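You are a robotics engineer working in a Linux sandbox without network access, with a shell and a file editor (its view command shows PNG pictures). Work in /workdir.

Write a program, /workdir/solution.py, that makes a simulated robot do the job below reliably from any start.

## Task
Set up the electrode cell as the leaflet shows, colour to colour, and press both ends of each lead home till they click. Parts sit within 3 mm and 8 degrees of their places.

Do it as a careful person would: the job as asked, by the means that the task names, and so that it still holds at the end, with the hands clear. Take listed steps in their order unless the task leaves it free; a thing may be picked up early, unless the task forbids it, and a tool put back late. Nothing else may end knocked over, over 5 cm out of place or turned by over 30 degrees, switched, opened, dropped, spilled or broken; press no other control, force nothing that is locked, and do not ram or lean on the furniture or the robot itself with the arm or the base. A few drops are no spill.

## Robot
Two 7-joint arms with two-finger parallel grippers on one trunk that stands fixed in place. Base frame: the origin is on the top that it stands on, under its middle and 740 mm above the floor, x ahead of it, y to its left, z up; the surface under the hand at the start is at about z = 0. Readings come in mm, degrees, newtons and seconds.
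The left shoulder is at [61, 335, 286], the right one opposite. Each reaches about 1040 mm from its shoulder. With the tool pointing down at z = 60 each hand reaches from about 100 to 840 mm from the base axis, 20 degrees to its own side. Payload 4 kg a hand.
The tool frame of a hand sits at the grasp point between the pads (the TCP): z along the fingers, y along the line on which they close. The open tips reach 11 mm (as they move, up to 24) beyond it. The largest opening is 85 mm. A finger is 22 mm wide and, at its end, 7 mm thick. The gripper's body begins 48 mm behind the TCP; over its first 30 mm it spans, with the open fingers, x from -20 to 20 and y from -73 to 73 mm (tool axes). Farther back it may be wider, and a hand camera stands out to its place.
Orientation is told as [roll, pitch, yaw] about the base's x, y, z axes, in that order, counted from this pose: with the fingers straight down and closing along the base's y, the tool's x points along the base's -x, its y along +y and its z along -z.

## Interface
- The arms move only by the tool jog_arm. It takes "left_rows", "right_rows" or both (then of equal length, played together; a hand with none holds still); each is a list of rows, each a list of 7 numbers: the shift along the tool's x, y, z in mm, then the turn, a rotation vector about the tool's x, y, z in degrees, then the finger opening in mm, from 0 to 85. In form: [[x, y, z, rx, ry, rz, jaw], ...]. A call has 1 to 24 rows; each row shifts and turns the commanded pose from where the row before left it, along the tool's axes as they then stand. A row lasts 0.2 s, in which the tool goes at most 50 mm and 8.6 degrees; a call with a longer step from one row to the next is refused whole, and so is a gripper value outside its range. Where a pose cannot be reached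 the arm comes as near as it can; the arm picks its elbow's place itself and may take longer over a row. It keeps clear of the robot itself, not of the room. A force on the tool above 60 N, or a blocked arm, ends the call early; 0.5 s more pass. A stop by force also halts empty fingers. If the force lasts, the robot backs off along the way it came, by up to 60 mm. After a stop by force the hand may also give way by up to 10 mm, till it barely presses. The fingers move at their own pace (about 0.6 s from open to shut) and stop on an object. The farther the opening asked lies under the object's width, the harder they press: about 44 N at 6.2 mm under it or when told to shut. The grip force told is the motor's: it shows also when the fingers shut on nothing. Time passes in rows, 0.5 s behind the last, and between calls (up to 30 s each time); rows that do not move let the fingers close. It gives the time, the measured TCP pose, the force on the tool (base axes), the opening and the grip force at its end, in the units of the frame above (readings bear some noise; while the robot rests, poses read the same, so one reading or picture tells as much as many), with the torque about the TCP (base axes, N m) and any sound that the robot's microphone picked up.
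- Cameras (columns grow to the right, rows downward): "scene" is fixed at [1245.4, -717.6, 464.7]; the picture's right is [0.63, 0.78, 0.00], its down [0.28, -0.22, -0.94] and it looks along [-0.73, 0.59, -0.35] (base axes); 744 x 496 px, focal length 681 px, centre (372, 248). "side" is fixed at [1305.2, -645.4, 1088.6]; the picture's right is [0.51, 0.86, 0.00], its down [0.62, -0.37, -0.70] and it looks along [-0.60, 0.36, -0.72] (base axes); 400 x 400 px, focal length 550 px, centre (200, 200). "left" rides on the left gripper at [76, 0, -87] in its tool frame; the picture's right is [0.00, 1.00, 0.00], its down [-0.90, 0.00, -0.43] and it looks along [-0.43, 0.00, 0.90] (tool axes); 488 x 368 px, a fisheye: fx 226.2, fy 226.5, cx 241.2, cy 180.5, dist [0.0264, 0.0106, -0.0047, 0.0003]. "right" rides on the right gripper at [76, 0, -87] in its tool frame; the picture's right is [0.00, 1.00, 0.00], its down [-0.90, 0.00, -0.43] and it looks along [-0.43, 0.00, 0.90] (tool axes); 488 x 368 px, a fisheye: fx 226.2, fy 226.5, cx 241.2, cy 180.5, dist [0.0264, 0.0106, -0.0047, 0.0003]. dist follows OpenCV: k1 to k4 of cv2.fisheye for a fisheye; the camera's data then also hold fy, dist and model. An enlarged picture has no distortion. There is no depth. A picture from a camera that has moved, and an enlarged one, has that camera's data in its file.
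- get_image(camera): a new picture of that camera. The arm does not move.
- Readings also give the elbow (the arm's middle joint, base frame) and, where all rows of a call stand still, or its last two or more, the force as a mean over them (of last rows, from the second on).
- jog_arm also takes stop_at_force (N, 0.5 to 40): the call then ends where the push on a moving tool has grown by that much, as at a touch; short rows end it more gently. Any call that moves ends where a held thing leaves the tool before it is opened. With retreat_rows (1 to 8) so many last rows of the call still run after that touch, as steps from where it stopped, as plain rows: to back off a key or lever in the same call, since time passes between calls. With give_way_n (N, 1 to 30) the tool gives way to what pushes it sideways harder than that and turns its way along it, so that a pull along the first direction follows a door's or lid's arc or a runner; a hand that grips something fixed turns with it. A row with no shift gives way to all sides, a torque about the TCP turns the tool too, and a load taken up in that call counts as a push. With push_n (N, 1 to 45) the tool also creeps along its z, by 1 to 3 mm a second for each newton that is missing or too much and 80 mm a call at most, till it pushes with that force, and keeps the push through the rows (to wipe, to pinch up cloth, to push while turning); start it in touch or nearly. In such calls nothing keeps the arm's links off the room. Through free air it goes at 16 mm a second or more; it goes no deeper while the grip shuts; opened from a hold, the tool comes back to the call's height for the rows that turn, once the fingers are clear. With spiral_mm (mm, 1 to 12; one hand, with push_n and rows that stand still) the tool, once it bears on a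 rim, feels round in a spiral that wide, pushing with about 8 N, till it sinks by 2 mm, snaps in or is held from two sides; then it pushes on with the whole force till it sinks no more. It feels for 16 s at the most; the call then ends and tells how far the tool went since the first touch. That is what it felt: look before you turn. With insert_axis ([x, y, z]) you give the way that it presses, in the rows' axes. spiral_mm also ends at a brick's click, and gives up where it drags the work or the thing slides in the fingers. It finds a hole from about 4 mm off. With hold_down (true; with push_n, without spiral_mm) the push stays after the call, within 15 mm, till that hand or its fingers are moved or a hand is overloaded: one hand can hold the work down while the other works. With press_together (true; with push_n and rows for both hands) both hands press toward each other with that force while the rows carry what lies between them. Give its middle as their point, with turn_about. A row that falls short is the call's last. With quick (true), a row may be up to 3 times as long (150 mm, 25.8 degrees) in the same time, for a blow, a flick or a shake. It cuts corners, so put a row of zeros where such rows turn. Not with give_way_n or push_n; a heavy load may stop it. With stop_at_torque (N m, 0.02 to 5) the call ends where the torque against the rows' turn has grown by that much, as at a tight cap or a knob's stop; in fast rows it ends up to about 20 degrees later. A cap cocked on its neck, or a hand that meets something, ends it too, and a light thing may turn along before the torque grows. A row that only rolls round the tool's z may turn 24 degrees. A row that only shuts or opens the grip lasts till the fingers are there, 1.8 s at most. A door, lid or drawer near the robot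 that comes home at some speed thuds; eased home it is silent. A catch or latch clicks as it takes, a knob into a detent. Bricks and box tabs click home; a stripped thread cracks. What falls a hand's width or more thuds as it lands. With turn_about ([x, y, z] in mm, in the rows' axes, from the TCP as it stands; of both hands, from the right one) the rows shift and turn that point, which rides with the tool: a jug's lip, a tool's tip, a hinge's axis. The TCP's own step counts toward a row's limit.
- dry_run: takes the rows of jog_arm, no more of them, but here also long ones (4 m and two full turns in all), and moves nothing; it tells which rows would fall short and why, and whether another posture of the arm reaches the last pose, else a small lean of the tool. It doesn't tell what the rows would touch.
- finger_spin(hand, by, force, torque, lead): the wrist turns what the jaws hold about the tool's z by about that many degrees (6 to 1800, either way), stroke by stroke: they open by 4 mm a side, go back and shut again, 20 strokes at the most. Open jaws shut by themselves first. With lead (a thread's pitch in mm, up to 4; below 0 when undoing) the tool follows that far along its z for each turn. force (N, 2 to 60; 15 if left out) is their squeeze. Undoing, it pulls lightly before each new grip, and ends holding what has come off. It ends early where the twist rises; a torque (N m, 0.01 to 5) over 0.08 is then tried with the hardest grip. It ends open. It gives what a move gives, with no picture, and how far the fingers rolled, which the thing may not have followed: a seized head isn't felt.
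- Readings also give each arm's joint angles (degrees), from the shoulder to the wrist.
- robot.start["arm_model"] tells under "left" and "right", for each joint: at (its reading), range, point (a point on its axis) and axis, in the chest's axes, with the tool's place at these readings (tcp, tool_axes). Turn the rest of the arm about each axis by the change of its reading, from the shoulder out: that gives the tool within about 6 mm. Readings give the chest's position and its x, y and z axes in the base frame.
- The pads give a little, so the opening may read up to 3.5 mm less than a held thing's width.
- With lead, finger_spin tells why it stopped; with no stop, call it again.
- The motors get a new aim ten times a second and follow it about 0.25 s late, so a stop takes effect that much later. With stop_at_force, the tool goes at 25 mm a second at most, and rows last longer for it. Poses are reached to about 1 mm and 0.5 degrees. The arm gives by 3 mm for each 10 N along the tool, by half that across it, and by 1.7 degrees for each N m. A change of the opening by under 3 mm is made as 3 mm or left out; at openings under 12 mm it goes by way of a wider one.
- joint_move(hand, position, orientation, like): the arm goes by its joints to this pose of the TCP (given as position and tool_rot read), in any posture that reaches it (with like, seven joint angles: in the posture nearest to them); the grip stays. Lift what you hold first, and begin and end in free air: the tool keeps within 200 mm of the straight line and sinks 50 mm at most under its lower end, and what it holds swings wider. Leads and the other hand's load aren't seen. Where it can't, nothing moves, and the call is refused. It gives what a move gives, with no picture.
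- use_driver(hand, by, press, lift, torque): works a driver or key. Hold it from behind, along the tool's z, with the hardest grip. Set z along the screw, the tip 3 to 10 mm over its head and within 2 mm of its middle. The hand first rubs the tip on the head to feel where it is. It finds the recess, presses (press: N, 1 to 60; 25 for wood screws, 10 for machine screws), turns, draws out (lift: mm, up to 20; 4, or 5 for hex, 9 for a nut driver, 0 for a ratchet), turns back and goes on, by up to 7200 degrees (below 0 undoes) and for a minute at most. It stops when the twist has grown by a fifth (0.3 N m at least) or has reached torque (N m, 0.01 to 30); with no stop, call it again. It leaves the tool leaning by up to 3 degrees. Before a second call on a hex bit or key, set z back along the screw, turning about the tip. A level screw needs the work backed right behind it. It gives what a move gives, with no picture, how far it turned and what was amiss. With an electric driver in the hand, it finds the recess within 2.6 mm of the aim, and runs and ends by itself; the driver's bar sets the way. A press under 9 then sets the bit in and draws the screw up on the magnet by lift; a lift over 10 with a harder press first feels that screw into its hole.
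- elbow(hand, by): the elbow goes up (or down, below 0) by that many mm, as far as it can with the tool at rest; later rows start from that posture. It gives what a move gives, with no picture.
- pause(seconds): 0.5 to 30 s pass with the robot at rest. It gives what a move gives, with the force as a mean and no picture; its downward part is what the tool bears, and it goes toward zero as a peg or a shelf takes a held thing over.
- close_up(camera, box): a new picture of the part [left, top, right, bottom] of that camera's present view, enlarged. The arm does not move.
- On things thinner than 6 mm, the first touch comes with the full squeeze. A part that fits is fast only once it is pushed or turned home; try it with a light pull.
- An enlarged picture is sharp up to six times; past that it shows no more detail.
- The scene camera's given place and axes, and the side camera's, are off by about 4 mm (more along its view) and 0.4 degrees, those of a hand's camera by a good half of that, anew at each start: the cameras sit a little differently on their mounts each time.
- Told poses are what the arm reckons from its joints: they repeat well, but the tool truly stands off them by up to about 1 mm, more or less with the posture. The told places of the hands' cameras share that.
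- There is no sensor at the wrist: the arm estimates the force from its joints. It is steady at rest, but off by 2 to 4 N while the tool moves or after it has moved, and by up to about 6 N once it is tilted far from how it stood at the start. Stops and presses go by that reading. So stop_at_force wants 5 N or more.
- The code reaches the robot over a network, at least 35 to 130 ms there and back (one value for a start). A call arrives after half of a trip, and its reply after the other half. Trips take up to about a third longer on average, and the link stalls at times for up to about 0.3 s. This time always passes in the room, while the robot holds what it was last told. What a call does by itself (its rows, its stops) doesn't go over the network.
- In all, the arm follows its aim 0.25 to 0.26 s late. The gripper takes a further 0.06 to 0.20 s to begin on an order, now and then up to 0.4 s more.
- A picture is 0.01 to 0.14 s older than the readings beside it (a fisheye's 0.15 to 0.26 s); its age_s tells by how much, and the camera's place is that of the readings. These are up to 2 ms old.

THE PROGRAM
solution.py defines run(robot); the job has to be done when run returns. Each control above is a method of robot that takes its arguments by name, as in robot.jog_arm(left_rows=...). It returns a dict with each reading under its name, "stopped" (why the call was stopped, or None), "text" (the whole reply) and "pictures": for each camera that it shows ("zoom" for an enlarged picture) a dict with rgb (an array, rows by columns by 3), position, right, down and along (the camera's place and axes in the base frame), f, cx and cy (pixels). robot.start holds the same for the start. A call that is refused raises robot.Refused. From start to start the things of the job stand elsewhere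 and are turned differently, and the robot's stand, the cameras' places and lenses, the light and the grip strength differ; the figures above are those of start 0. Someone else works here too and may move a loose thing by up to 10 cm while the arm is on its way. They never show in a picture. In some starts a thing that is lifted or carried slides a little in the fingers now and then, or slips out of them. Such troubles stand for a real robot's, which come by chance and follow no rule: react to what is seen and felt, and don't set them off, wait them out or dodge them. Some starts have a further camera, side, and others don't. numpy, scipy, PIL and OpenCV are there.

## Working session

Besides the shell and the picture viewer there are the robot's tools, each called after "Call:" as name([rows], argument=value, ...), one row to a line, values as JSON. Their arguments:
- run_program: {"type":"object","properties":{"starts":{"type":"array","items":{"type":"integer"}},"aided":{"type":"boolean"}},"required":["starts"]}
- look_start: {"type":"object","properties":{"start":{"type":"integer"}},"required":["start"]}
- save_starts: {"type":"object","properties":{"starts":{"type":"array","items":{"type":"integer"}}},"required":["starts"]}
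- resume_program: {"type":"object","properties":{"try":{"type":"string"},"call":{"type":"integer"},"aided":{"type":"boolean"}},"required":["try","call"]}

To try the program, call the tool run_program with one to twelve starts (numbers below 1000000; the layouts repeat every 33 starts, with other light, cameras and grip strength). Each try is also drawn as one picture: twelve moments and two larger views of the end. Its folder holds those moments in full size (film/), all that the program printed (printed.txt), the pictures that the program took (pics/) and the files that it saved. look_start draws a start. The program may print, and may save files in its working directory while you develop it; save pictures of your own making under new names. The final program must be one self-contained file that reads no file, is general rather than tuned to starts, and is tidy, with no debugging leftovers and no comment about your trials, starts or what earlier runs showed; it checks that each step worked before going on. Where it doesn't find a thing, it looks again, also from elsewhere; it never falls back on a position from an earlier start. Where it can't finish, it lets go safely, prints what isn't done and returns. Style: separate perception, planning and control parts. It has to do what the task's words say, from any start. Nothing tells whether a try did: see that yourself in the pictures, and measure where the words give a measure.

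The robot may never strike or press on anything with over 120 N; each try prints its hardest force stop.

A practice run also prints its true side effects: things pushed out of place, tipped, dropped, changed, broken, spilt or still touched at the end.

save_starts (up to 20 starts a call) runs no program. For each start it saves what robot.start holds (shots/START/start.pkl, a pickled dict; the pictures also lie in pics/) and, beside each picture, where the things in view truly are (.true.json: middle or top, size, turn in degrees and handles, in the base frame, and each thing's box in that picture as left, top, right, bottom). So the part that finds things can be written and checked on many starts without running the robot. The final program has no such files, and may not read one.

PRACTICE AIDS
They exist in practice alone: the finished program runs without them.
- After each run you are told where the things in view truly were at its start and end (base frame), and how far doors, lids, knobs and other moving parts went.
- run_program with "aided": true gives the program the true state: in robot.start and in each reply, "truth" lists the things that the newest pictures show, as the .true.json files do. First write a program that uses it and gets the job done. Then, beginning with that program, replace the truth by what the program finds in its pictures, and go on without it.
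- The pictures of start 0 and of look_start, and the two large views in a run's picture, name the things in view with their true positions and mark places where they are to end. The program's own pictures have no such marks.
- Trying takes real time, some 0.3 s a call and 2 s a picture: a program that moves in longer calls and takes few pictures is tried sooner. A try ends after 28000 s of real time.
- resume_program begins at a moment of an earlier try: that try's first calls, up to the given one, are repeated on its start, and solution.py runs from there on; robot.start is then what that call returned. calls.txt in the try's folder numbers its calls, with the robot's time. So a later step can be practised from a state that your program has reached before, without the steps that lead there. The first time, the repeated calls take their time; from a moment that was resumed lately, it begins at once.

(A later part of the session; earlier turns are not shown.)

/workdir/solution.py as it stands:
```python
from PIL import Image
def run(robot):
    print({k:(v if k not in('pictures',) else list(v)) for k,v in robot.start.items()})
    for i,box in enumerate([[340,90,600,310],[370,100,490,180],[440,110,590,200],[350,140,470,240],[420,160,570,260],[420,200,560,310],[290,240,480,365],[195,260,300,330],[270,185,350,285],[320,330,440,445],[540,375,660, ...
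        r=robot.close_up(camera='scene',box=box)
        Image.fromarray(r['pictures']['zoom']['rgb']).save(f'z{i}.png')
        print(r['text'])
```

View /tmp/s12.png

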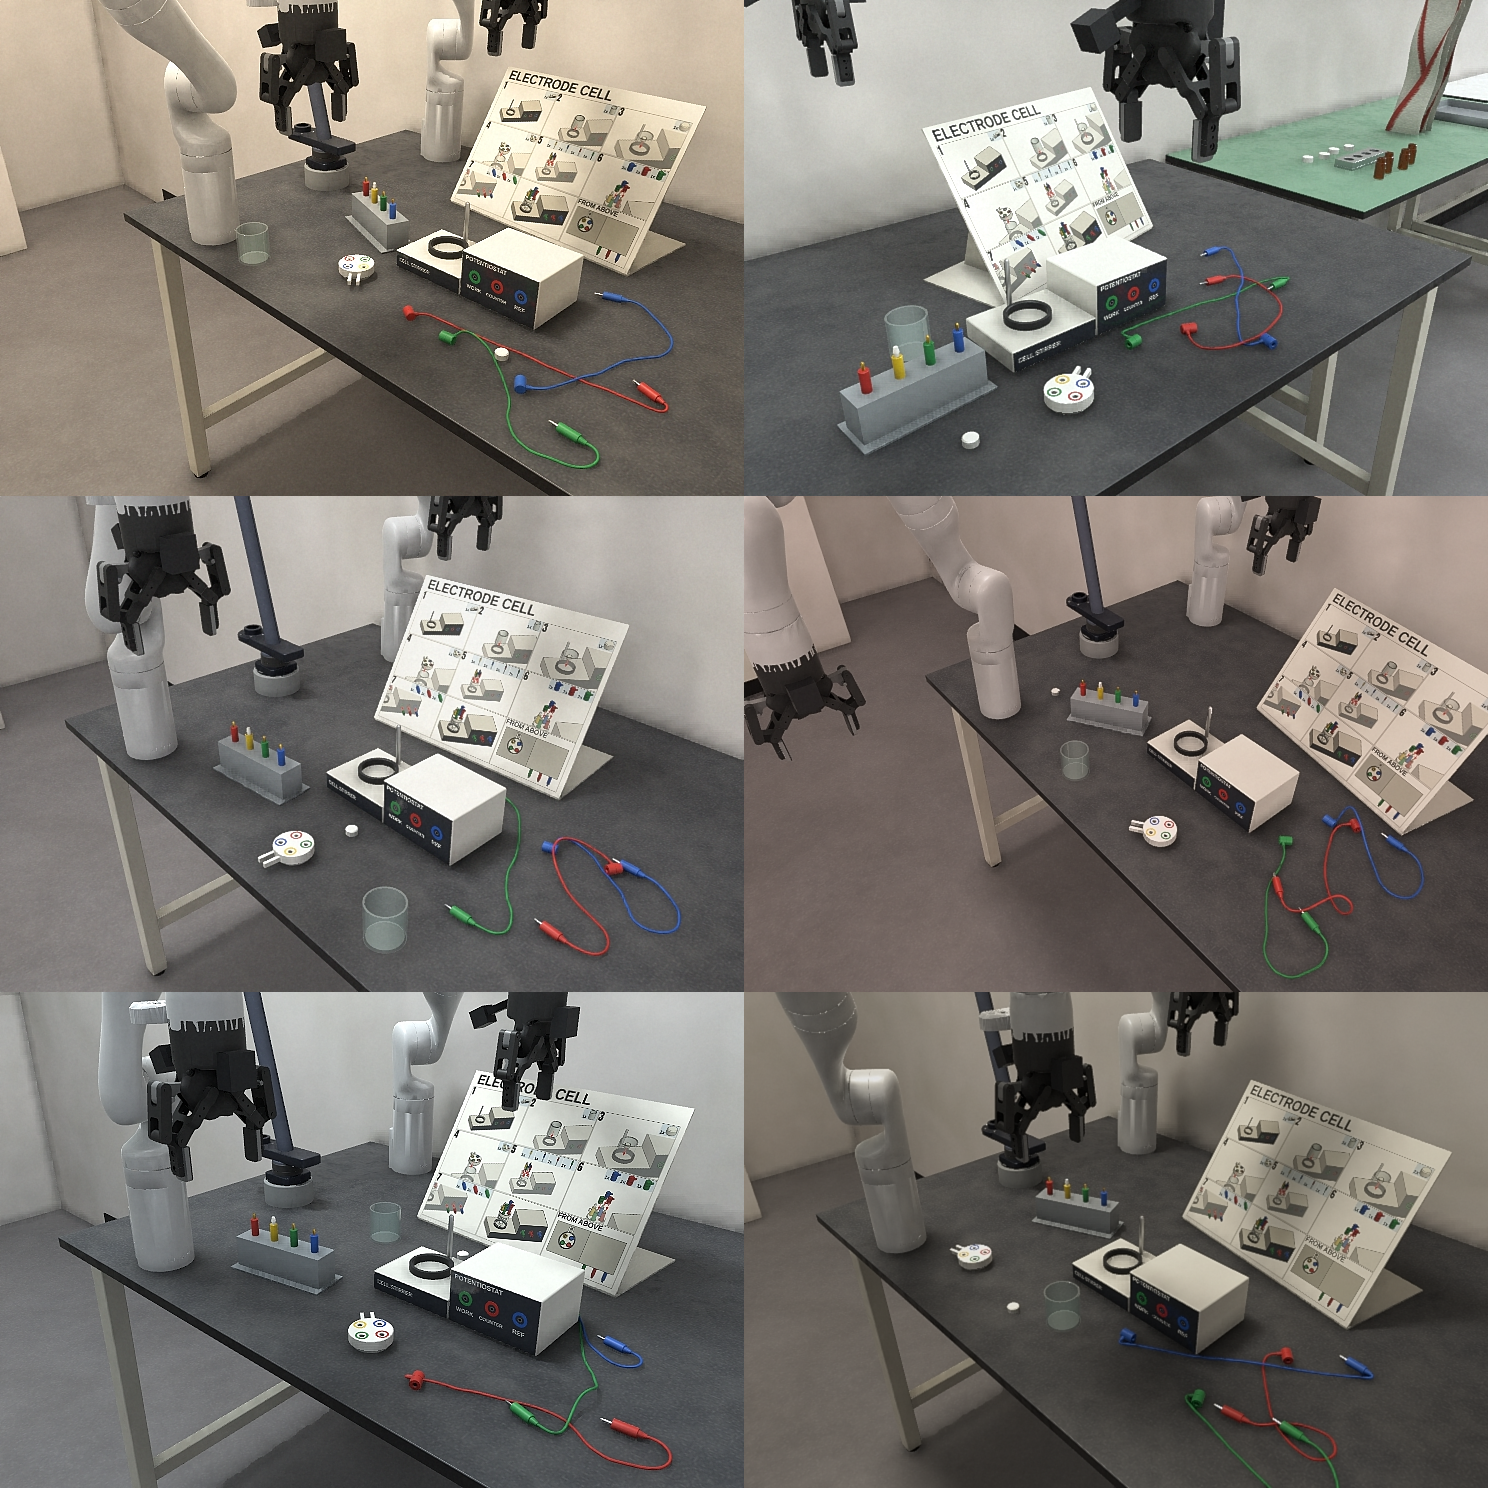

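```bash
cd /workdir; cat > dev/base.py <<'EOF'
import numpy as np, pickle, time
from PIL import Image
from scipy.spatial.transform import Rotation as Rot
R0=np.diag([-1.,1,-1])
def rpy2R(r): return Rot.from_euler('xyz',r,degrees=True).as_matrix()@R0
def R2rpy(R): return Rot.from_matrix(R@R0).as_euler('xyz',degrees=True)
def rv(v): return Rot.from_rotvec(np.radians(v)).as_matrix()
def unit(v): v=np.array(v,float); return v/np.linalg.norm(v)
def frame(z,x):
    z=unit(z); x=np.array(x,float); x=unit(x-z*(x@z)); return np.column_stack([x,np.cross(z,x),z])
class B:
    def __init__(s,robot):
        s.r=robot; s.last=robot.start; s.jaw={h:robot.start[h+'_opening'] for h in('left','right')}; s.n=0
        s.jaw={h:min(85,v) for h,v in s.jaw.items()}
    def pose(s,h): return np.array(s.last[h+'_position']),rpy2R(s.last[h+'_tool_rot'])
    def rows(s,p0,Ra,p,R,jaw,step=45,turn=8):
        d=Rot.from_matrix(Ra.T@R).as_rotvec(degrees=True); 
        n=int(max(1,np.ceil(np.linalg.norm(p-p0)/step),np.ceil(np.linalg.norm(d)/turn)))
        out=[];Rc=Ra
        for i in range(n):
            out.append([*(Rc.T@(p-p0)/n),*(d/n),jaw]); Rc=Rc@rv(d/n)
        return [[float(v) for v in r] for r in out]
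    def jog(s,h,rows,**kw):
        s.last=s.r.jog_arm(**{h+'_rows':rows},**kw); return s.last
    def go(s,h,p,R=None,jaw=None,step=45,turn=8,**kw):
        p0,Ra=s.pose(h)
        if R is None:R=Ra
        if jaw is not None:s.jaw[h]=jaw
        rows=s.rows(p0,Ra,np.array(p,float),R,s.jaw[h],step,turn)
        for i in range(0,len(rows),24):
            r=s.jog(h,rows[i:i+24],**kw)
            if r['stopped']: break
        s.say(h); return r
    def grip(s,h,jaw):
        s.jaw[h]=jaw; s.jog(h,[[0,0,0,0,0,0,jaw]]); s.say(h)
    def say(s,h):
        l=s.last; print(l['clock'],h,l[h+'_position'],l[h+'_tool_rot'],'F',l[h+'_force'],'T',l[h+'_torque'],'o',l[h+'_opening'],l[h+'_grasp_force'],'q',l[h+'_joint angles'],l['stopped'],[x for x in l['text'].split('\n') if not x.startswith(('left_','right_','chest','clock'))])
    def save(s,pic,name):
        Image.fromarray(pic['rgb']).save(name+'.png')
        pickle.dump(dict(pic=dict(pic),last={k:v for k,v in s.last.items() if k!='pictures'}),open(name+'.pkl','wb'))
    def shot(s,cam,name):
        p=s.r.get_image(camera=cam)['pictures'][cam]; s.save(p,name); return p
    def zoom(s,cam,box,name):
        p=s.r.close_up(camera=cam,box=[int(round(b)) for b in box])['pictures']['zoom']; s.save(p,name); return p
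    def campose(s,h):
        p,R=s.pose(h); return p+R@[76,0,-87], R@np.array([[0,1,0],[-.902,0,-.431],[-.431,0,.902]]).T
    def zoom_at(s,h,P,half,name):
        c,A=s.campose(h); v=A.T@(np.array(P,float)-c); th=np.arctan2(np.hypot(v[0],v[1]),v[2]); td=th*(1+.0264*th**2+.0106*th**4-.0047*th**6)
        u=np.array([241.2,180.5])+226.3*td*v[:2]/max(np.hypot(v[0],v[1]),1e-9)
        w=half/np.linalg.norm(v)*226
        return s.zoom(h,[max(0,u[0]-w*4/3),max(0,u[1]-w),min(488,u[0]+w*4/3),min(368,u[1]+w)],name)
    def zoom_fixed(s,cam,P,half,name):
        pic=s.fixed[cam]; v=np.array([pic['right'],pic['down'],pic['along']])@(np.array(P,float)-pic['position'])
        u=np.array([pic['cx'],pic['cy']])+pic['f']*v[:2]/v[2]; w=half/v[2]*pic['f']; H,W=pic['rgb'].shape[:2]
        return s.zoom(cam,[max(0,u[0]-w*W/H),max(0,u[1]-w),min(W,u[0]+w*W/H),min(H,u[1]+w)],name)
def truth(d):
    return {t['name']:t for t in d.get('truth',[])}
EOF
cat > dev/e1.py <<'EOF'
def run(robot):
    b=B(robot); h='right'
    t=time.time()
    r=b.go(h,[430,-250,250]); print(list(r), list(r.get('pictures',{})), time.time()-t)
    t=time.time(); b.shot(h,'a0'); print(time.time()-t)
    # leaflet
    R=frame([0,.8,-.6],[0,0,1])
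    print(R2rpy(R))
    b.go(h,[420,-100,260],rpy2R([35,0,0]))
    b.shot(h,'a1')
    t=time.time(); b.zoom_at(h,[560,95,50],70,'a2'); print(time.time()-t)
    b.zoom_at(h,[560,125,130],70,'a3')
    b.zoom_at(h,[420,85,50],70,'a4')
    b.go(h,[470,-118,180],rpy2R([0,0,0]))
    b.shot(h,'b0'); b.zoom_at(h,[455,-118,40],80,'b1')
    b.go(h,[430,-289,100]); b.shot(h,'c0');b.zoom_at(h,[380,-289,22],50,'c1');b.zoom_at(h,[509,-264,8],30,'c2')
    b.grip(h,20); b.shot(h,'c3')
    b.zoom('scene',[200,180,400,330],'c4')
    print(robot.dry_run(right_rows=[[-500,0,0,0,0,0,20]])['text'])
    print(robot.dry_run(right_rows=[[0,0,0,0,0,90,20],[0,0,0,0,0,90,20],[0,0,0,0,0,90,20]]))
    print(robot.dry_run(right_rows=[[0,0,0,0,0,-90,20]]))
EOF
cat > dev/mk.sh <<'EOF'
#!/bin/bash
cd /workdir; cat "$@" > solution.py
EOF
chmod +x dev/mk.sh; dev/mk.sh dev/base.py dev/e1.py
```

```text
(no output)
```

Call:
run_program(starts=[0])

```text
start 0: the program ran to its end; ended at 12 s after 20 calls; force stops 0; side effects: none; picture: runs/003_start0/film.png
truly, at the start (base frame, mm): glass cell middle [675.0, -281.0, 30.0], turned 177.0 degrees; stirring magnet middle [312.0, -171.0, 6.0], turned -155.0 degrees; cell lid middle [380.0, -289.0, 11.0], turned 134.0 degrees; green electrode middle [270.0, -76.0, 51.0], turned -32.0 degrees; red electrode middle [202.0, -34.0, 51.0], turned -32.0 degrees; blue electrode middle [304.0, -97.0, 51.0], turned -32.0 degrees; yellow gas tube middle [236.0, -55.0, 52.0], turned -32.0 degrees; green connector middle [736.0, -252.0, 9.0], turned 146.0 degrees; green plug middle [756.0, -300.0, 6.0], turned -123.0 degrees; red connector middle [509.0, -264.0, 8.0], turned 164.0 degrees; red plug middle [690.0, -210.0, 6.0], turned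 -94.0 degrees; blue connector middle [919.0, -57.0, 8.0], turned -164.0 degrees; blue plug middle [847.0, -91.0, 6.0], turned 88.0 degrees; leaflet middle [422.0, 162.0, 133.0], turned 5.0 degrees; potentiostat middle [530.0, -118.0, 56.0], turned 0.0 degrees; electrode holder middle [253.0, -65.0, 27.0], turned -32.0 degrees
truly, at the end (base frame, mm): glass cell middle [675.0, -281.0, 30.0], turned 177.0 degrees; stirring magnet middle [312.0, -171.0, 6.0], turned -155.0 degrees; cell lid middle [380.0, -289.0, 11.0], turned 134.0 degrees; green electrode middle [270.0, -76.0, 51.0], turned -32.0 degrees; red electrode middle [202.0, -34.0, 51.0], turned -32.0 degrees; blue electrode middle [304.0, -97.0, 51.0], turned -32.0 degrees; yellow gas tube middle [236.0, -55.0, 52.0], turned -32.0 degrees; green connector middle [736.0, -252.0, 9.0], turned 146.0 degrees; green plug middle [756.0, -300.0, 6.0], turned -123.0 degrees; red connector middle [509.0, -264.0, 8.0], turned 164.0 degrees; red plug middle [690.0, -210.0, 6.0], turned -94.0 degrees; blue connector middle [919.0, -57.0, 8.0], turned -164.0 degrees; blue plug middle [847.0, -91.0, 6.0], turned 88.0 degrees; potentiostat middle [530.0, -118.0, 56.0], turned 0.0 degrees; red lead middle [636.0, -234.0, 2.0]; leaflet middle [422.0, 162.0, 133.0], turned 5.0 degrees
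1.4 right [429.3, -249.7, 250.0] [-0.2, 0.1, -0.1] F [1.3, -1.2, -0.3] T [0.32, 0.23, 0.02] o 85.2 0.1 q [135.6, -38.0, 91.4, 104.2, 39.1, 78.2, 126.6] None ["right joints allow a turn about the tool's z of: [340.0, -80.0]"]
['stopped', 'text', 'clock', 'left_position', 'left_tool_rot', 'left_force', 'left_torque', 'left_opening', 'left_grasp_force', 'left_joint angles', 'left_elbow', 'right_position', 'right_tool_rot', 'right_force', 'right_torque', 'right_opening', 'right_grasp_force', 'right_joint angles', 'right_elbow', "right joints allow a turn about the tool's z of", 'chest position', 'chest axes', 'pictures'] [] 0.8735170364379883
0.9454164505004883
[  0.          53.13010235 -90.        ]
3.3 right [419.9, -100.9, 261.4] [35.2, -0.2, -0.3] F [0.8, 1.2, 0.5] T [-0.36, 0.08, 0.03] o 85.2 0.1 q [132.3, -50.9, 82.9, 112.1, 32.4, 50.5, 123.8] None ["right joints allow a turn about the tool's z of: [360.0, -90.0]"]
0.7761013507843018
6.1 right [470.8, -117.2, 180.1] [0.3, 0.2, 0.5] F [1.9, -2.0, -1.8] T [0.2, 0.16, -0.06] o 85.2 0.1 q [165.4, -45.1, 110.9, 95.9, 44.0, 71.0, 116.1] None ["right joints allow a turn about the tool's z of: [300.0, -80.0]"]
8.4 right [429.3, -288.8, 99.7] [0.3, 0.1, 0.5] F [0.9, 0.2, -1.1] T [0.04, 0.22, -0.04] o 85.2 0.1 q [139.0, -46.0, 111.1, 119.1, 54.1, 55.4, 122.5] None ["right joints allow a turn about the tool's z of: [340.0, -70.0]"]
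10.7 right [430.1, -289.3, 99.5] [0.2, 0.1, 0.5] F [1.3, -0.5, -0.7] T [0.1, 0.23, -0.04] o 20.5 0.1 q [139.0, -46.1, 111.2, 119.0, 54.2, 55.6, 122.6] None ["right joints allow a turn about the tool's z of: [340.0, -70.0]"]
right hand would fall short: row 1 (row 1: joint 1 at its end (1 is at the shoulder); short by 151.0 mm and 0.0 degrees; no clear posture reaches the last pose from here)
{'stopped': None, 'text': 'every row is in reach', 'every row is in reach': '', 'pictures': {}}
{'stopped': None, 'text': 'right hand would fall short: row 1 (row 1: joint 6, 7 at its end (1 is at the shoulder); short by 2.0 mm and 9.0 degrees; another posture of the arm reaches the last pose)', 'right hand would fall short': 'row 1 (row 1: joint 6, 7 at its end (1 is at the shoulder); short by 2.0 mm and 9.0 degrees; another posture of the arm reaches the last pose)', 'pictures': {}}
```

```bash
cd /workdir; cat > dev/sheet.py <<'EOF'
#!/usr/bin/env python3
import sys
from PIL import Image, ImageDraw
import os
def sheet(names,out,cols=2,scale=1.0):
    ims=[Image.open(n).convert('RGB') for n in names]
    W=max(i.width for i in ims);H=max(i.height for i in ims)
    s=Image.new('RGB',(cols*W,H*((len(ims)+cols-1)//cols)))
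    for k,i in enumerate(ims):
        ImageDraw.Draw(i).text((2,2),os.path.basename(names[k]),fill=(255,255,0)); s.paste(i,((k%cols)*W,(k//cols)*H))
    if scale!=1: s=s.resize((int(s.width*scale),int(s.height*scale)),Image.LANCZOS)
    s.save(out)
if __name__=='__main__':
    sheet(sys.argv[3:],'/tmp/v.png',int(sys.argv[1]),float(sys.argv[2]))
EOF
chmod +x dev/sheet.py; cd runs/003_start0; ../../dev/sheet.py 3 1 a0.png a1.png a2.png a3.png b0.png b1.png c0.png c1.png c2.png c3.png
```

```text
(no output)
```

View /tmp/v.png

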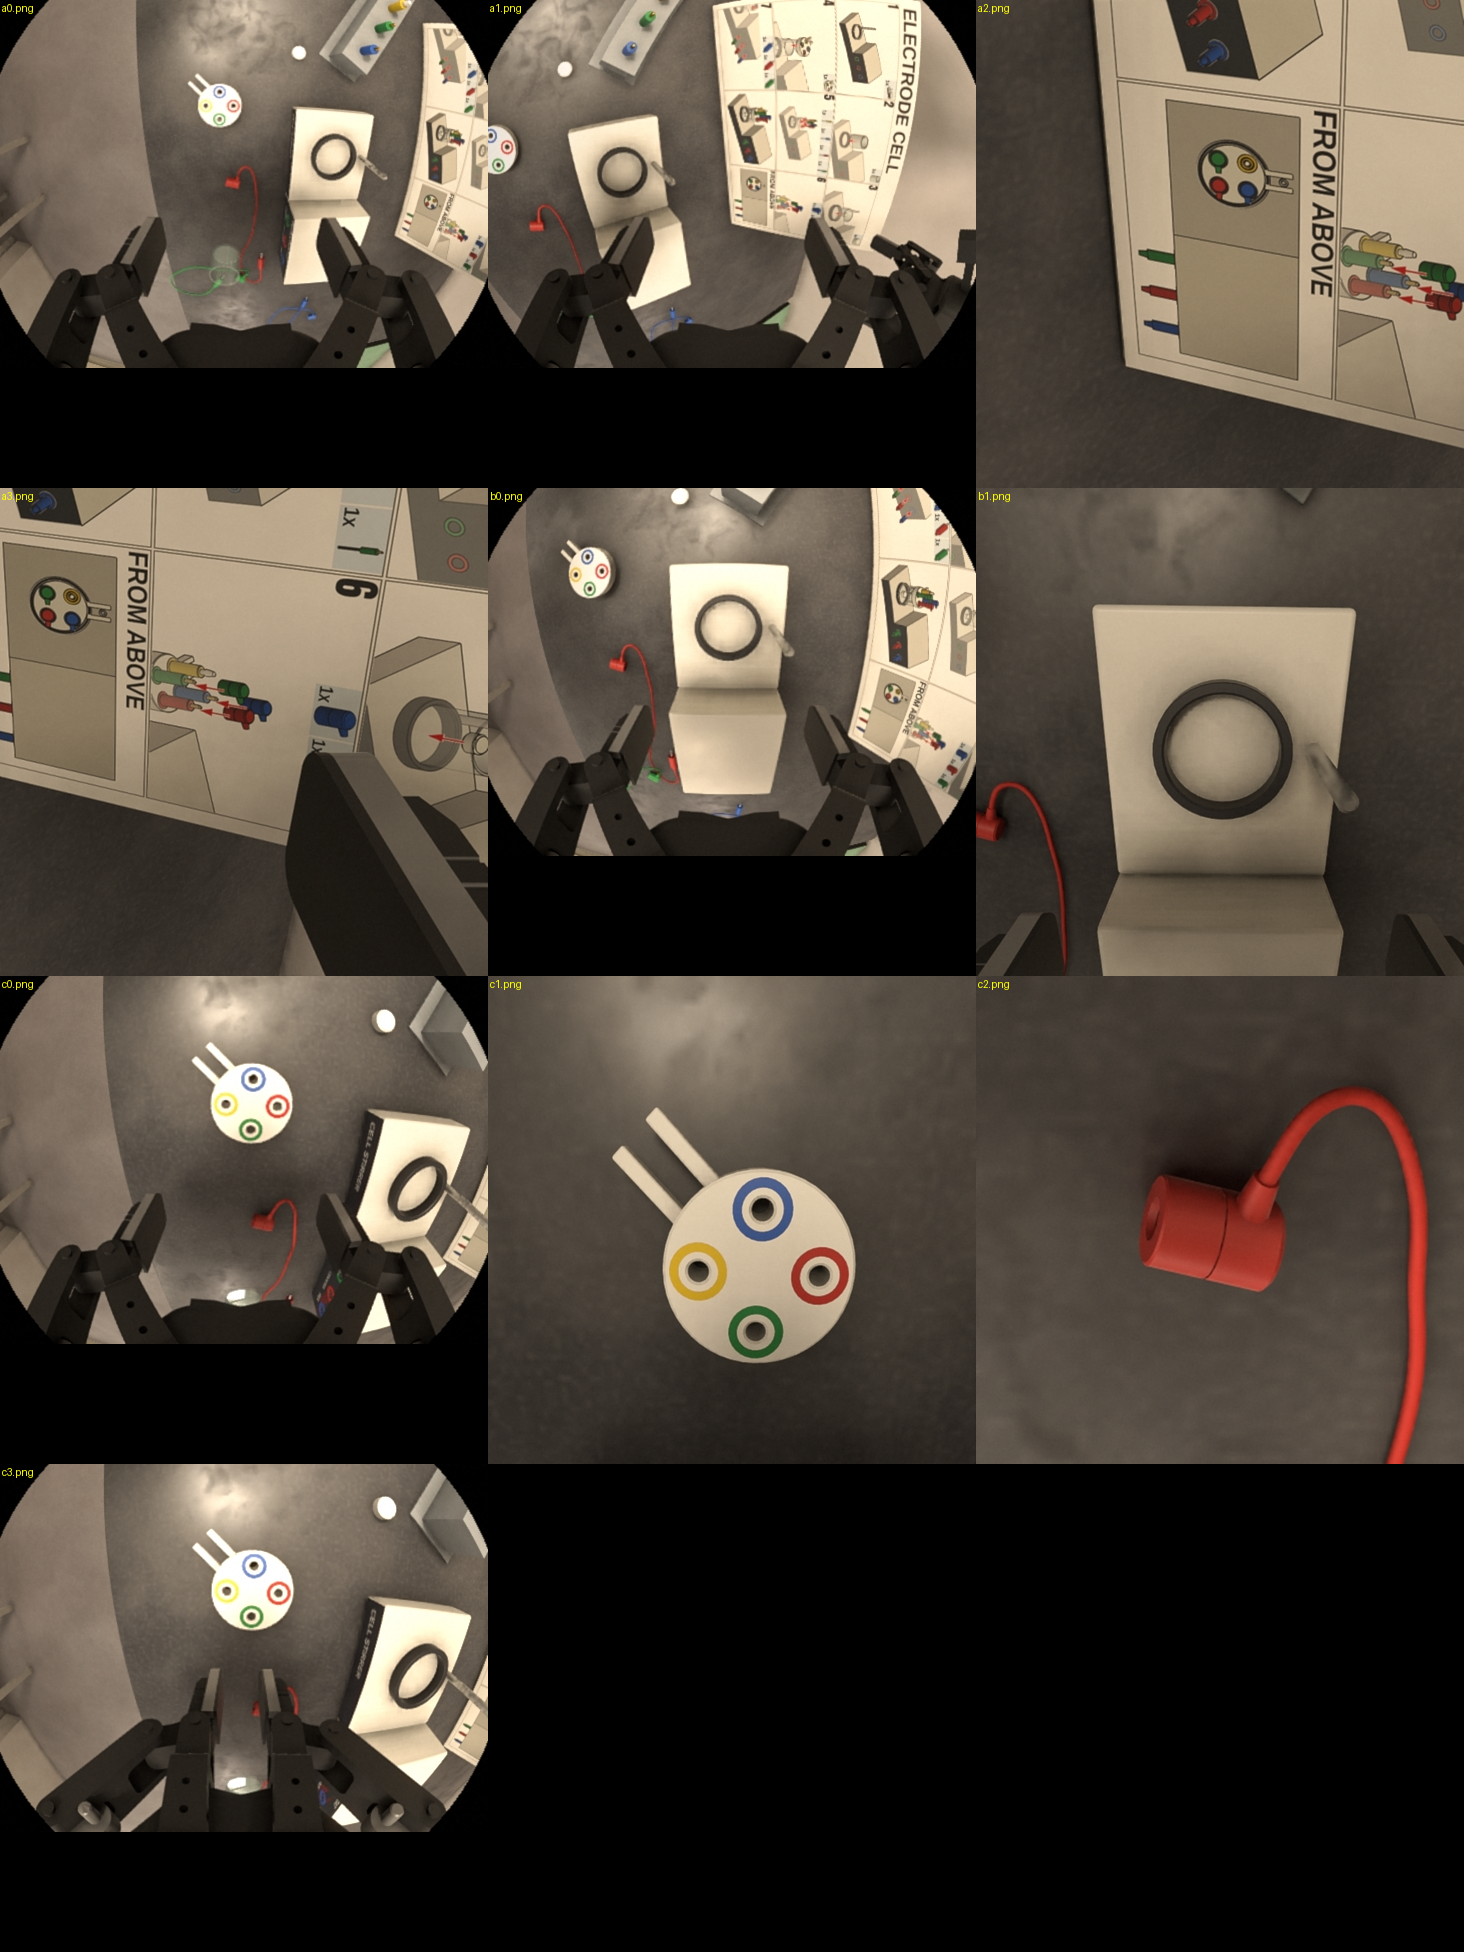

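```bash
cd /workdir; cat > dev/e2.py <<'EOF'
def run(robot):
    b=B(robot); h='right'; b.fixed=robot.start['pictures']
    cam=np.array(b.fixed['scene']['position'])
    P=np.array([560,-380,330.]); d=cam-P; d[2]=0; yaw=np.degrees(np.arctan2(d[1],d[0]))
    b.go(h,P,rpy2R([0,0,yaw]))
    for j in (85,56,20,0):
        b.grip(h,j); b.zoom_fixed('scene',P+[0,0,30],65,f'g{j}')
    b.zoom_fixed('scene',P+[0,0,120],160,'gall')
    b.go(h,P,rpy2R([0,0,yaw-90]),jaw=20)
    b.zoom_fixed('scene',P+[0,0,30],65,'gside')
    b.zoom_fixed('scene',P+[0,0,120],160,'gsideall')
    b.grip(h,85)
    # front of the box
    b.go(h,[560,-330,200],rpy2R([0,0,0]))
    b.go(h,[560,-300,130],rpy2R([45,0,0]))
    b.shot(h,'f0'); b.zoom_at(h,[595,-178,45],70,'f1'); b.zoom_at(h,[455,-118,60],80,'f2')
    b.go(h,[330,-230,130],rpy2R([45,0,0]))
    b.shot(h,'f3'); b.zoom_at(h,[304,-97,70],35,'f4'); b.zoom_at(h,[253,-65,50],100,'f5'); b.zoom_at(h,[455,-118,60],80,'f6')
    b.go(h,[330,-230,200],rpy2R([0,0,0]))
    b.go(h,[310,-80,170])
    b.shot(h,'f7'); b.zoom_at(h,[253,-65,70],90,'f8')
    b.go(h,[700,-250,170])
    b.go(h,[740,-260,110])
    b.shot(h,'f9'); b.zoom_at(h,[690,-210,6],40,'f10');b.zoom_at(h,[736,-252,6],30,'f11');b.zoom_at(h,[756,-300,6],40,'f12');b.zoom_at(h,[675,-281,30],50,'f13')
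EOF
dev/mk.sh dev/base.py dev/e2.py; cat runs/003_start0/pics/003_zoom.json;  cat runs/003_start0/calls.txt | head
```

```text
1 1.4 s jog_arm
2 1.6 s get_image
3 3.3 s jog_arm
4 3.5 s get_image
5 3.7 s close_up
6 4.0 s close_up
7 4.3 s close_up
8 6.1 s jog_arm
9 6.2 s get_image
10 6.5 s close_upcat: runs/003_start0/pics/003_zoom.json: No such file or directory
```

Call:
run_program(starts=[0])

```text
start 0: the program ran to its end; ended at 33 s after 35 calls; force stops 0; side effects: none; picture: runs/004_start0/film.png
truly, at the start (base frame, mm): glass cell middle [675.0, -281.0, 30.0], turned 177.0 degrees; stirring magnet middle [312.0, -171.0, 6.0], turned -155.0 degrees; cell lid middle [380.0, -289.0, 11.0], turned 134.0 degrees; green electrode middle [270.0, -76.0, 51.0], turned -32.0 degrees; red electrode middle [202.0, -34.0, 51.0], turned -32.0 degrees; blue electrode middle [304.0, -97.0, 51.0], turned -32.0 degrees; yellow gas tube middle [236.0, -55.0, 52.0], turned -32.0 degrees; green connector middle [736.0, -252.0, 9.0], turned 146.0 degrees; green plug middle [756.0, -300.0, 6.0], turned -123.0 degrees; red connector middle [509.0, -264.0, 8.0], turned 164.0 degrees; red plug middle [690.0, -210.0, 6.0], turned -94.0 degrees; blue connector middle [919.0, -57.0, 8.0], turned -164.0 degrees; blue plug middle [847.0, -91.0, 6.0], turned 88.0 degrees; leaflet middle [422.0, 162.0, 133.0], turned 5.0 degrees; potentiostat middle [530.0, -118.0, 56.0], turned 0.0 degrees; electrode holder middle [253.0, -65.0, 27.0], turned -32.0 degrees
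truly, at the end (base frame, mm): glass cell middle [675.0, -281.0, 30.0], turned 177.0 degrees; stirring magnet middle [312.0, -171.0, 6.0], turned -155.0 degrees; cell lid middle [380.0, -289.0, 11.0], turned 134.0 degrees; green electrode middle [270.0, -76.0, 51.0], turned -32.0 degrees; red electrode middle [202.0, -34.0, 51.0], turned -32.0 degrees; blue electrode middle [304.0, -97.0, 51.0], turned -32.0 degrees; yellow gas tube middle [236.0, -55.0, 52.0], turned -32.0 degrees; green connector middle [736.0, -252.0, 9.0], turned 146.0 degrees; green plug middle [756.0, -300.0, 6.0], turned -123.0 degrees; red connector middle [509.0, -264.0, 8.0], turned 164.0 degrees; red plug middle [690.0, -210.0, 6.0], turned -94.0 degrees; blue connector middle [919.0, -57.0, 8.0], turned -164.0 degrees; blue plug middle [847.0, -91.0, 6.0], turned 88.0 degrees; green lead middle [751.0, -338.0, 7.0]; red lead middle [636.0, -234.0, 2.0]; potentiostat middle [530.0, -118.0, 56.0], turned 0.0 degrees
f: [330.0, -60.0]"]
5.8 right [559.4, -380.1, 329.7] [-0.2, -0.1, -26.2] F [1.6, -0.6, -0.8] T [0.19, 0.29, 0.03] o 20.5 0.0 q [137.3, -44.0, 100.9, 69.2, 43.6, 97.7, 128.8] None ["right joints allow a turn about the tool's z of: [330.0, -60.0]"]
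7.2 right [559.3, -380.3, 330.0] [-0.2, -0.1, -26.2] F [1.1, -1.0, -1.5] T [0.22, 0.26, -0.02] o 0.0 33.1 q [137.3, -43.9, 100.9, 69.1, 43.6, 97.8, 128.8] None ["right joints allow a turn about the tool's z of: [330.0, -60.0]"]
11.1 right [560.3, -380.2, 331.0] [-0.1, 0.1, -116.6] F [0.9, -2.2, -0.7] T [0.17, 0.18, -0.01] o 20.1 0.1 q [142.8, -34.6, 123.8, 68.5, 28.0, 90.4, 50.0] None ["right joints allow a turn about the tool's z of: [240.0, -150.0]"]
13.6 right [560.3, -380.2, 330.6] [-0.1, 0.1, -116.4] F [0.9, -2.3, -0.6] T [0.19, 0.18, 0.0] o 85.2 0.0 q [142.8, -34.7, 123.8, 68.6, 28.0, 90.4, 50.2] None ["right joints allow a turn about the tool's z of: [240.0, -150.0]"]
17.2 right [560.7, -329.0, 199.9] [0.1, 0.1, 0.2] F [3.0, -0.6, -1.9] T [0.1, 0.4, 0.04] o 85.2 0.1 q [140.0, -54.1, 100.4, 86.1, 53.1, 84.0, 139.5] None ["right joints allow a turn about the tool's z of: [350.0, -40.0]"]
19.1 right [560.0, -300.8, 131.0] [45.1, -0.3, -0.2] F [2.2, -0.8, 1.6] T [0.08, 0.23, 0.24] o 85.2 0.0 q [121.4, -83.2, 89.9, 88.9, 42.6, 68.8, 157.4] None ["right joints allow a turn about the tool's z of: [360.0, -30.0]"]
22.0 right [329.5, -230.1, 129.0] [44.7, 0.1, 0.1] F [1.9, 1.7, 0.1] T [-0.15, 0.18, 0.09] o 85.2 0.0 q [105.2, -74.7, 90.2, 136.0, 48.2, 42.8, 136.2] None ["right joints allow a turn about the tool's z of: [360.0, -80.0]"]
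25.1 right [330.0, -230.2, 200.2] [0.2, 0.2, -0.1] F [0.1, -0.7, -1.3] T [0.13, 0.07, -0.09] o 85.2 0.1 q [130.7, -32.1, 85.6, 124.2, 35.9, 63.6, 116.2] None ["right joints allow a turn about the tool's z of: [330.0, -100.0]"]
26.6 right [310.4, -79.3, 169.8] [0.1, 0.1, 0.0] F [1.2, -3.3, -1.3] T [0.5, 0.17, 0.02] o 85.2 0.0 q [171.5, -33.9, 106.6, 116.9, 38.6, 58.7, 95.7] None ["right joints allow a turn about the tool's z of: [280.0, -110.0]"]
30.1 right [699.7, -251.3, 169.7] [0.3, 0.1, 0.0] F [2.0, 0.4, -1.9] T [0.05, 0.36, 0.09] o 85.2 0.0 q [165.8, -63.7, 116.1, 49.4, 53.3, 89.3, 151.2] None ["right joints allow a turn about the tool's z of: [340.0, -20.0]"]
31.1 right [740.4, -259.6, 110.3] [0.4, 0.1, 0.0] F [2.5, 0.4, -2.3] T [-0.08, 0.44, -0.09] o 85.2 0.0 q [169.6, -71.2, 119.3, 38.7, 55.3, 87.8, 157.3] None ["right joints allow a turn about the tool's z of: [340.0, -20.0]"]
```

```bash
cd /workdir; cat > dev/grid.py <<'EOF'
import pickle, numpy as np, cv2, sys
sys.path.insert(0,'/workdir/dev')
from base import *
def load(n):
    d=pickle.load(open(n+'.pkl','rb')); return d['pic'],d['last']
def proj(pic,P):
    v=(np.asarray(P,float)-pic['position'])@np.array([pic['right'],pic['down'],pic['along']]).T
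    if 'dist' in pic:
        r=np.hypot(v[...,0],v[...,1]); th=np.arctan2(r,v[...,2]); k=pic['dist']
        td=th*(1+k[0]*th**2+k[1]*th**4+k[2]*th**6+k[3]*th**8)/np.maximum(r,1e-9)
        return np.stack([pic['cx']+pic['f']*td*v[...,0],pic['cy']+pic['fy']*td*v[...,1]],-1)
    return np.stack([pic['cx']+pic['f']*v[...,0]/v[...,2],pic['cy']+pic['f']*v[...,1]/v[...,2]],-1)
def rect(pic,o,ex,ey,xr,yr,s,step=10,gain=1):
    xs=np.arange(xr[0],xr[1],1/s); ys=np.arange(yr[0],yr[1],1/s)
    P=np.array(o,float)+xs[None,:,None]*np.array(ex,float)+ys[:,None,None]*np.array(ey,float)
    u=proj(pic,P).astype(np.float32)-.5
    im=cv2.remap(pic['rgb'],u[...,0],u[...,1],cv2.INTER_CUBIC)
    im=(255*(im/255.)**(1/gain)).astype(np.uint8)
    ov=im.copy()
    for x in range(int(np.ceil(xr[0]/step))*step,int(xr[1]),step):
        c=int((x-xr[0])*s); cv2.line(ov,(c,0),(c,im.shape[0]),(0,255,255),1); cv2.putText(im,str(x),(c+1,10),0,.35,(255,255,0)); cv2.putText(ov,str(x),(c+1,10),0,.35,(255,255,0))
    for y in range(int(np.ceil(yr[0]/step))*step,int(yr[1]),step):
        c=int((y-yr[0])*s); cv2.line(ov,(0,c),(im.shape[1],c),(0,255,255),1); cv2.putText(im,str(y),(0,c-1),0,.35,(255,255,0)); cv2.putText(ov,str(y),(0,c-1),0,.35,(255,255,0))
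    return cv2.addWeighted(im,.65,ov,.35,0)
def tile(ims,cols,out='/tmp/v.png'):
    H=max(i.shape[0] for i in ims);W=max(i.shape[1] for i in ims); rows=(len(ims)+cols-1)//cols
    s=np.zeros((H*rows,W*cols,3),np.uint8)
    for k,i in enumerate(ims): s[k//cols*H:k//cols*H+i.shape[0],k%cols*W:k%cols*W+i.shape[1]]=i
    Image.fromarray(s).save(out)
EOF
cd runs/004_start0; cat > /tmp/m.py <<'EOF'
import sys; sys.path.insert(0,'/workdir/dev')
from grid import *
ims=[]
for n in ['g85','g56','g20','gside']:
    pic,l=load(n); p=np.array(l['right_position']);R=rpy2R(l['right_tool_rot'])
    ex=R[:,1] if n!='gside' else R[:,0]
    ims.append(rect(pic,p,ex,R[:,2],(-85,85),(-90,35),4.3,gain=2))
for n in ['gall','gsideall']:
    pic,l=load(n); p=np.array(l['right_position']);R=rpy2R(l['right_tool_rot'])
    ex=R[:,1] if n=='gall' else R[:,0]
    ims.append(rect(pic,p,ex,R[:,2],(-150,150),(-200,35),2.25,20,gain=2))
tile(ims,2)
print({k:v for k,v in load('f10')[0].items() if k!='rgb'})
EOF
python3 /tmp/m.py
```

```text
{'position': array([ 664.6, -261.9,  196.4]), 'right': array([4.0e-04, 1.0e+00, 4.5e-03]), 'down': array([ 0.9023, -0.0023,  0.4312]), 'along': array([ 0.4312,  0.0039, -0.9023]), 'f': 765.1, 'cx': 11.6, 'cy': 516.4, 'age_s': 0.221}
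```

View /tmp/v.png

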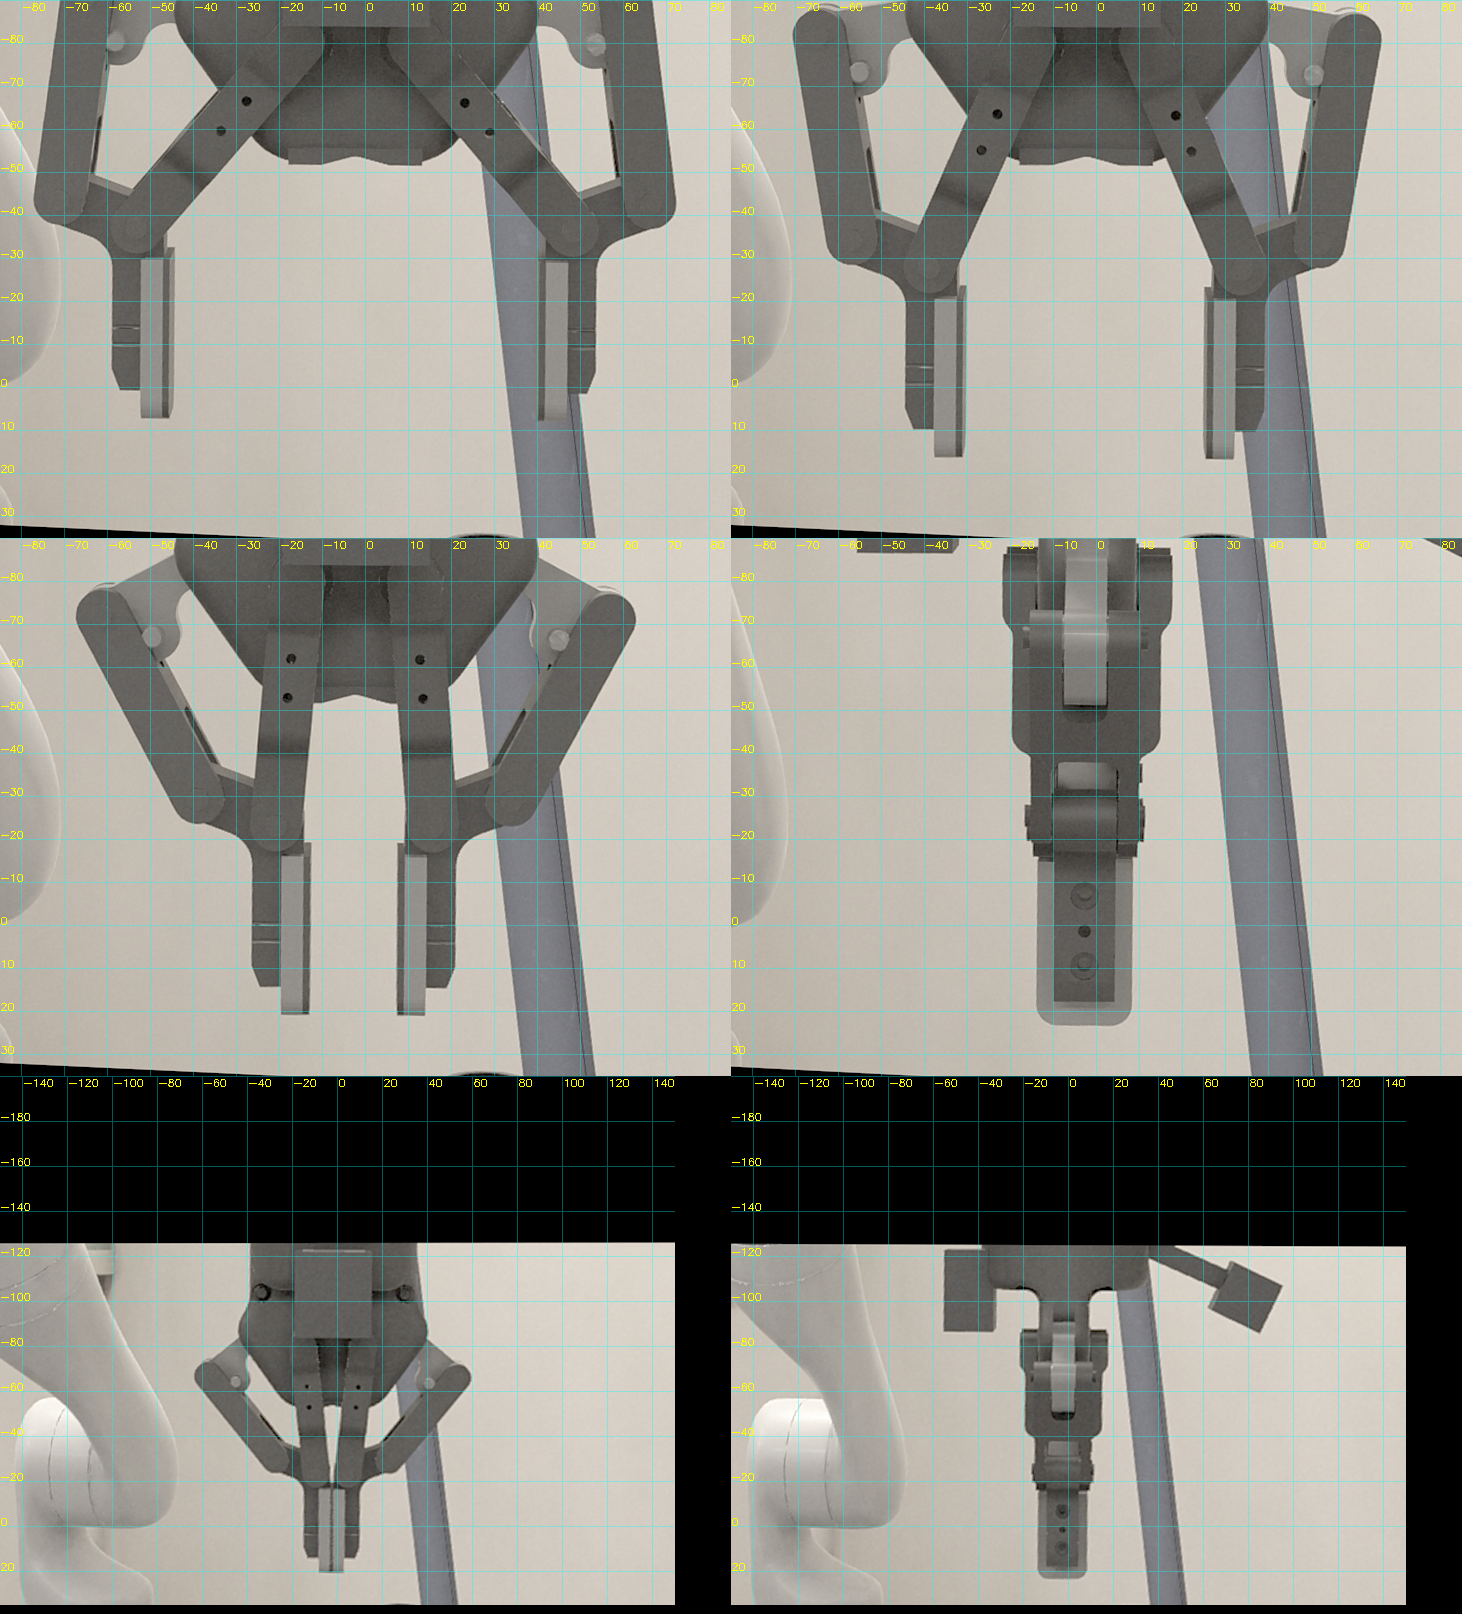

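```bash
cd /workdir/runs/004_start0; ../../dev/sheet.py 3 1 f1.png f2.png f4.png f5.png f6.png f8.png f10.png f11.png f13.png
```

```text
(no output)
```

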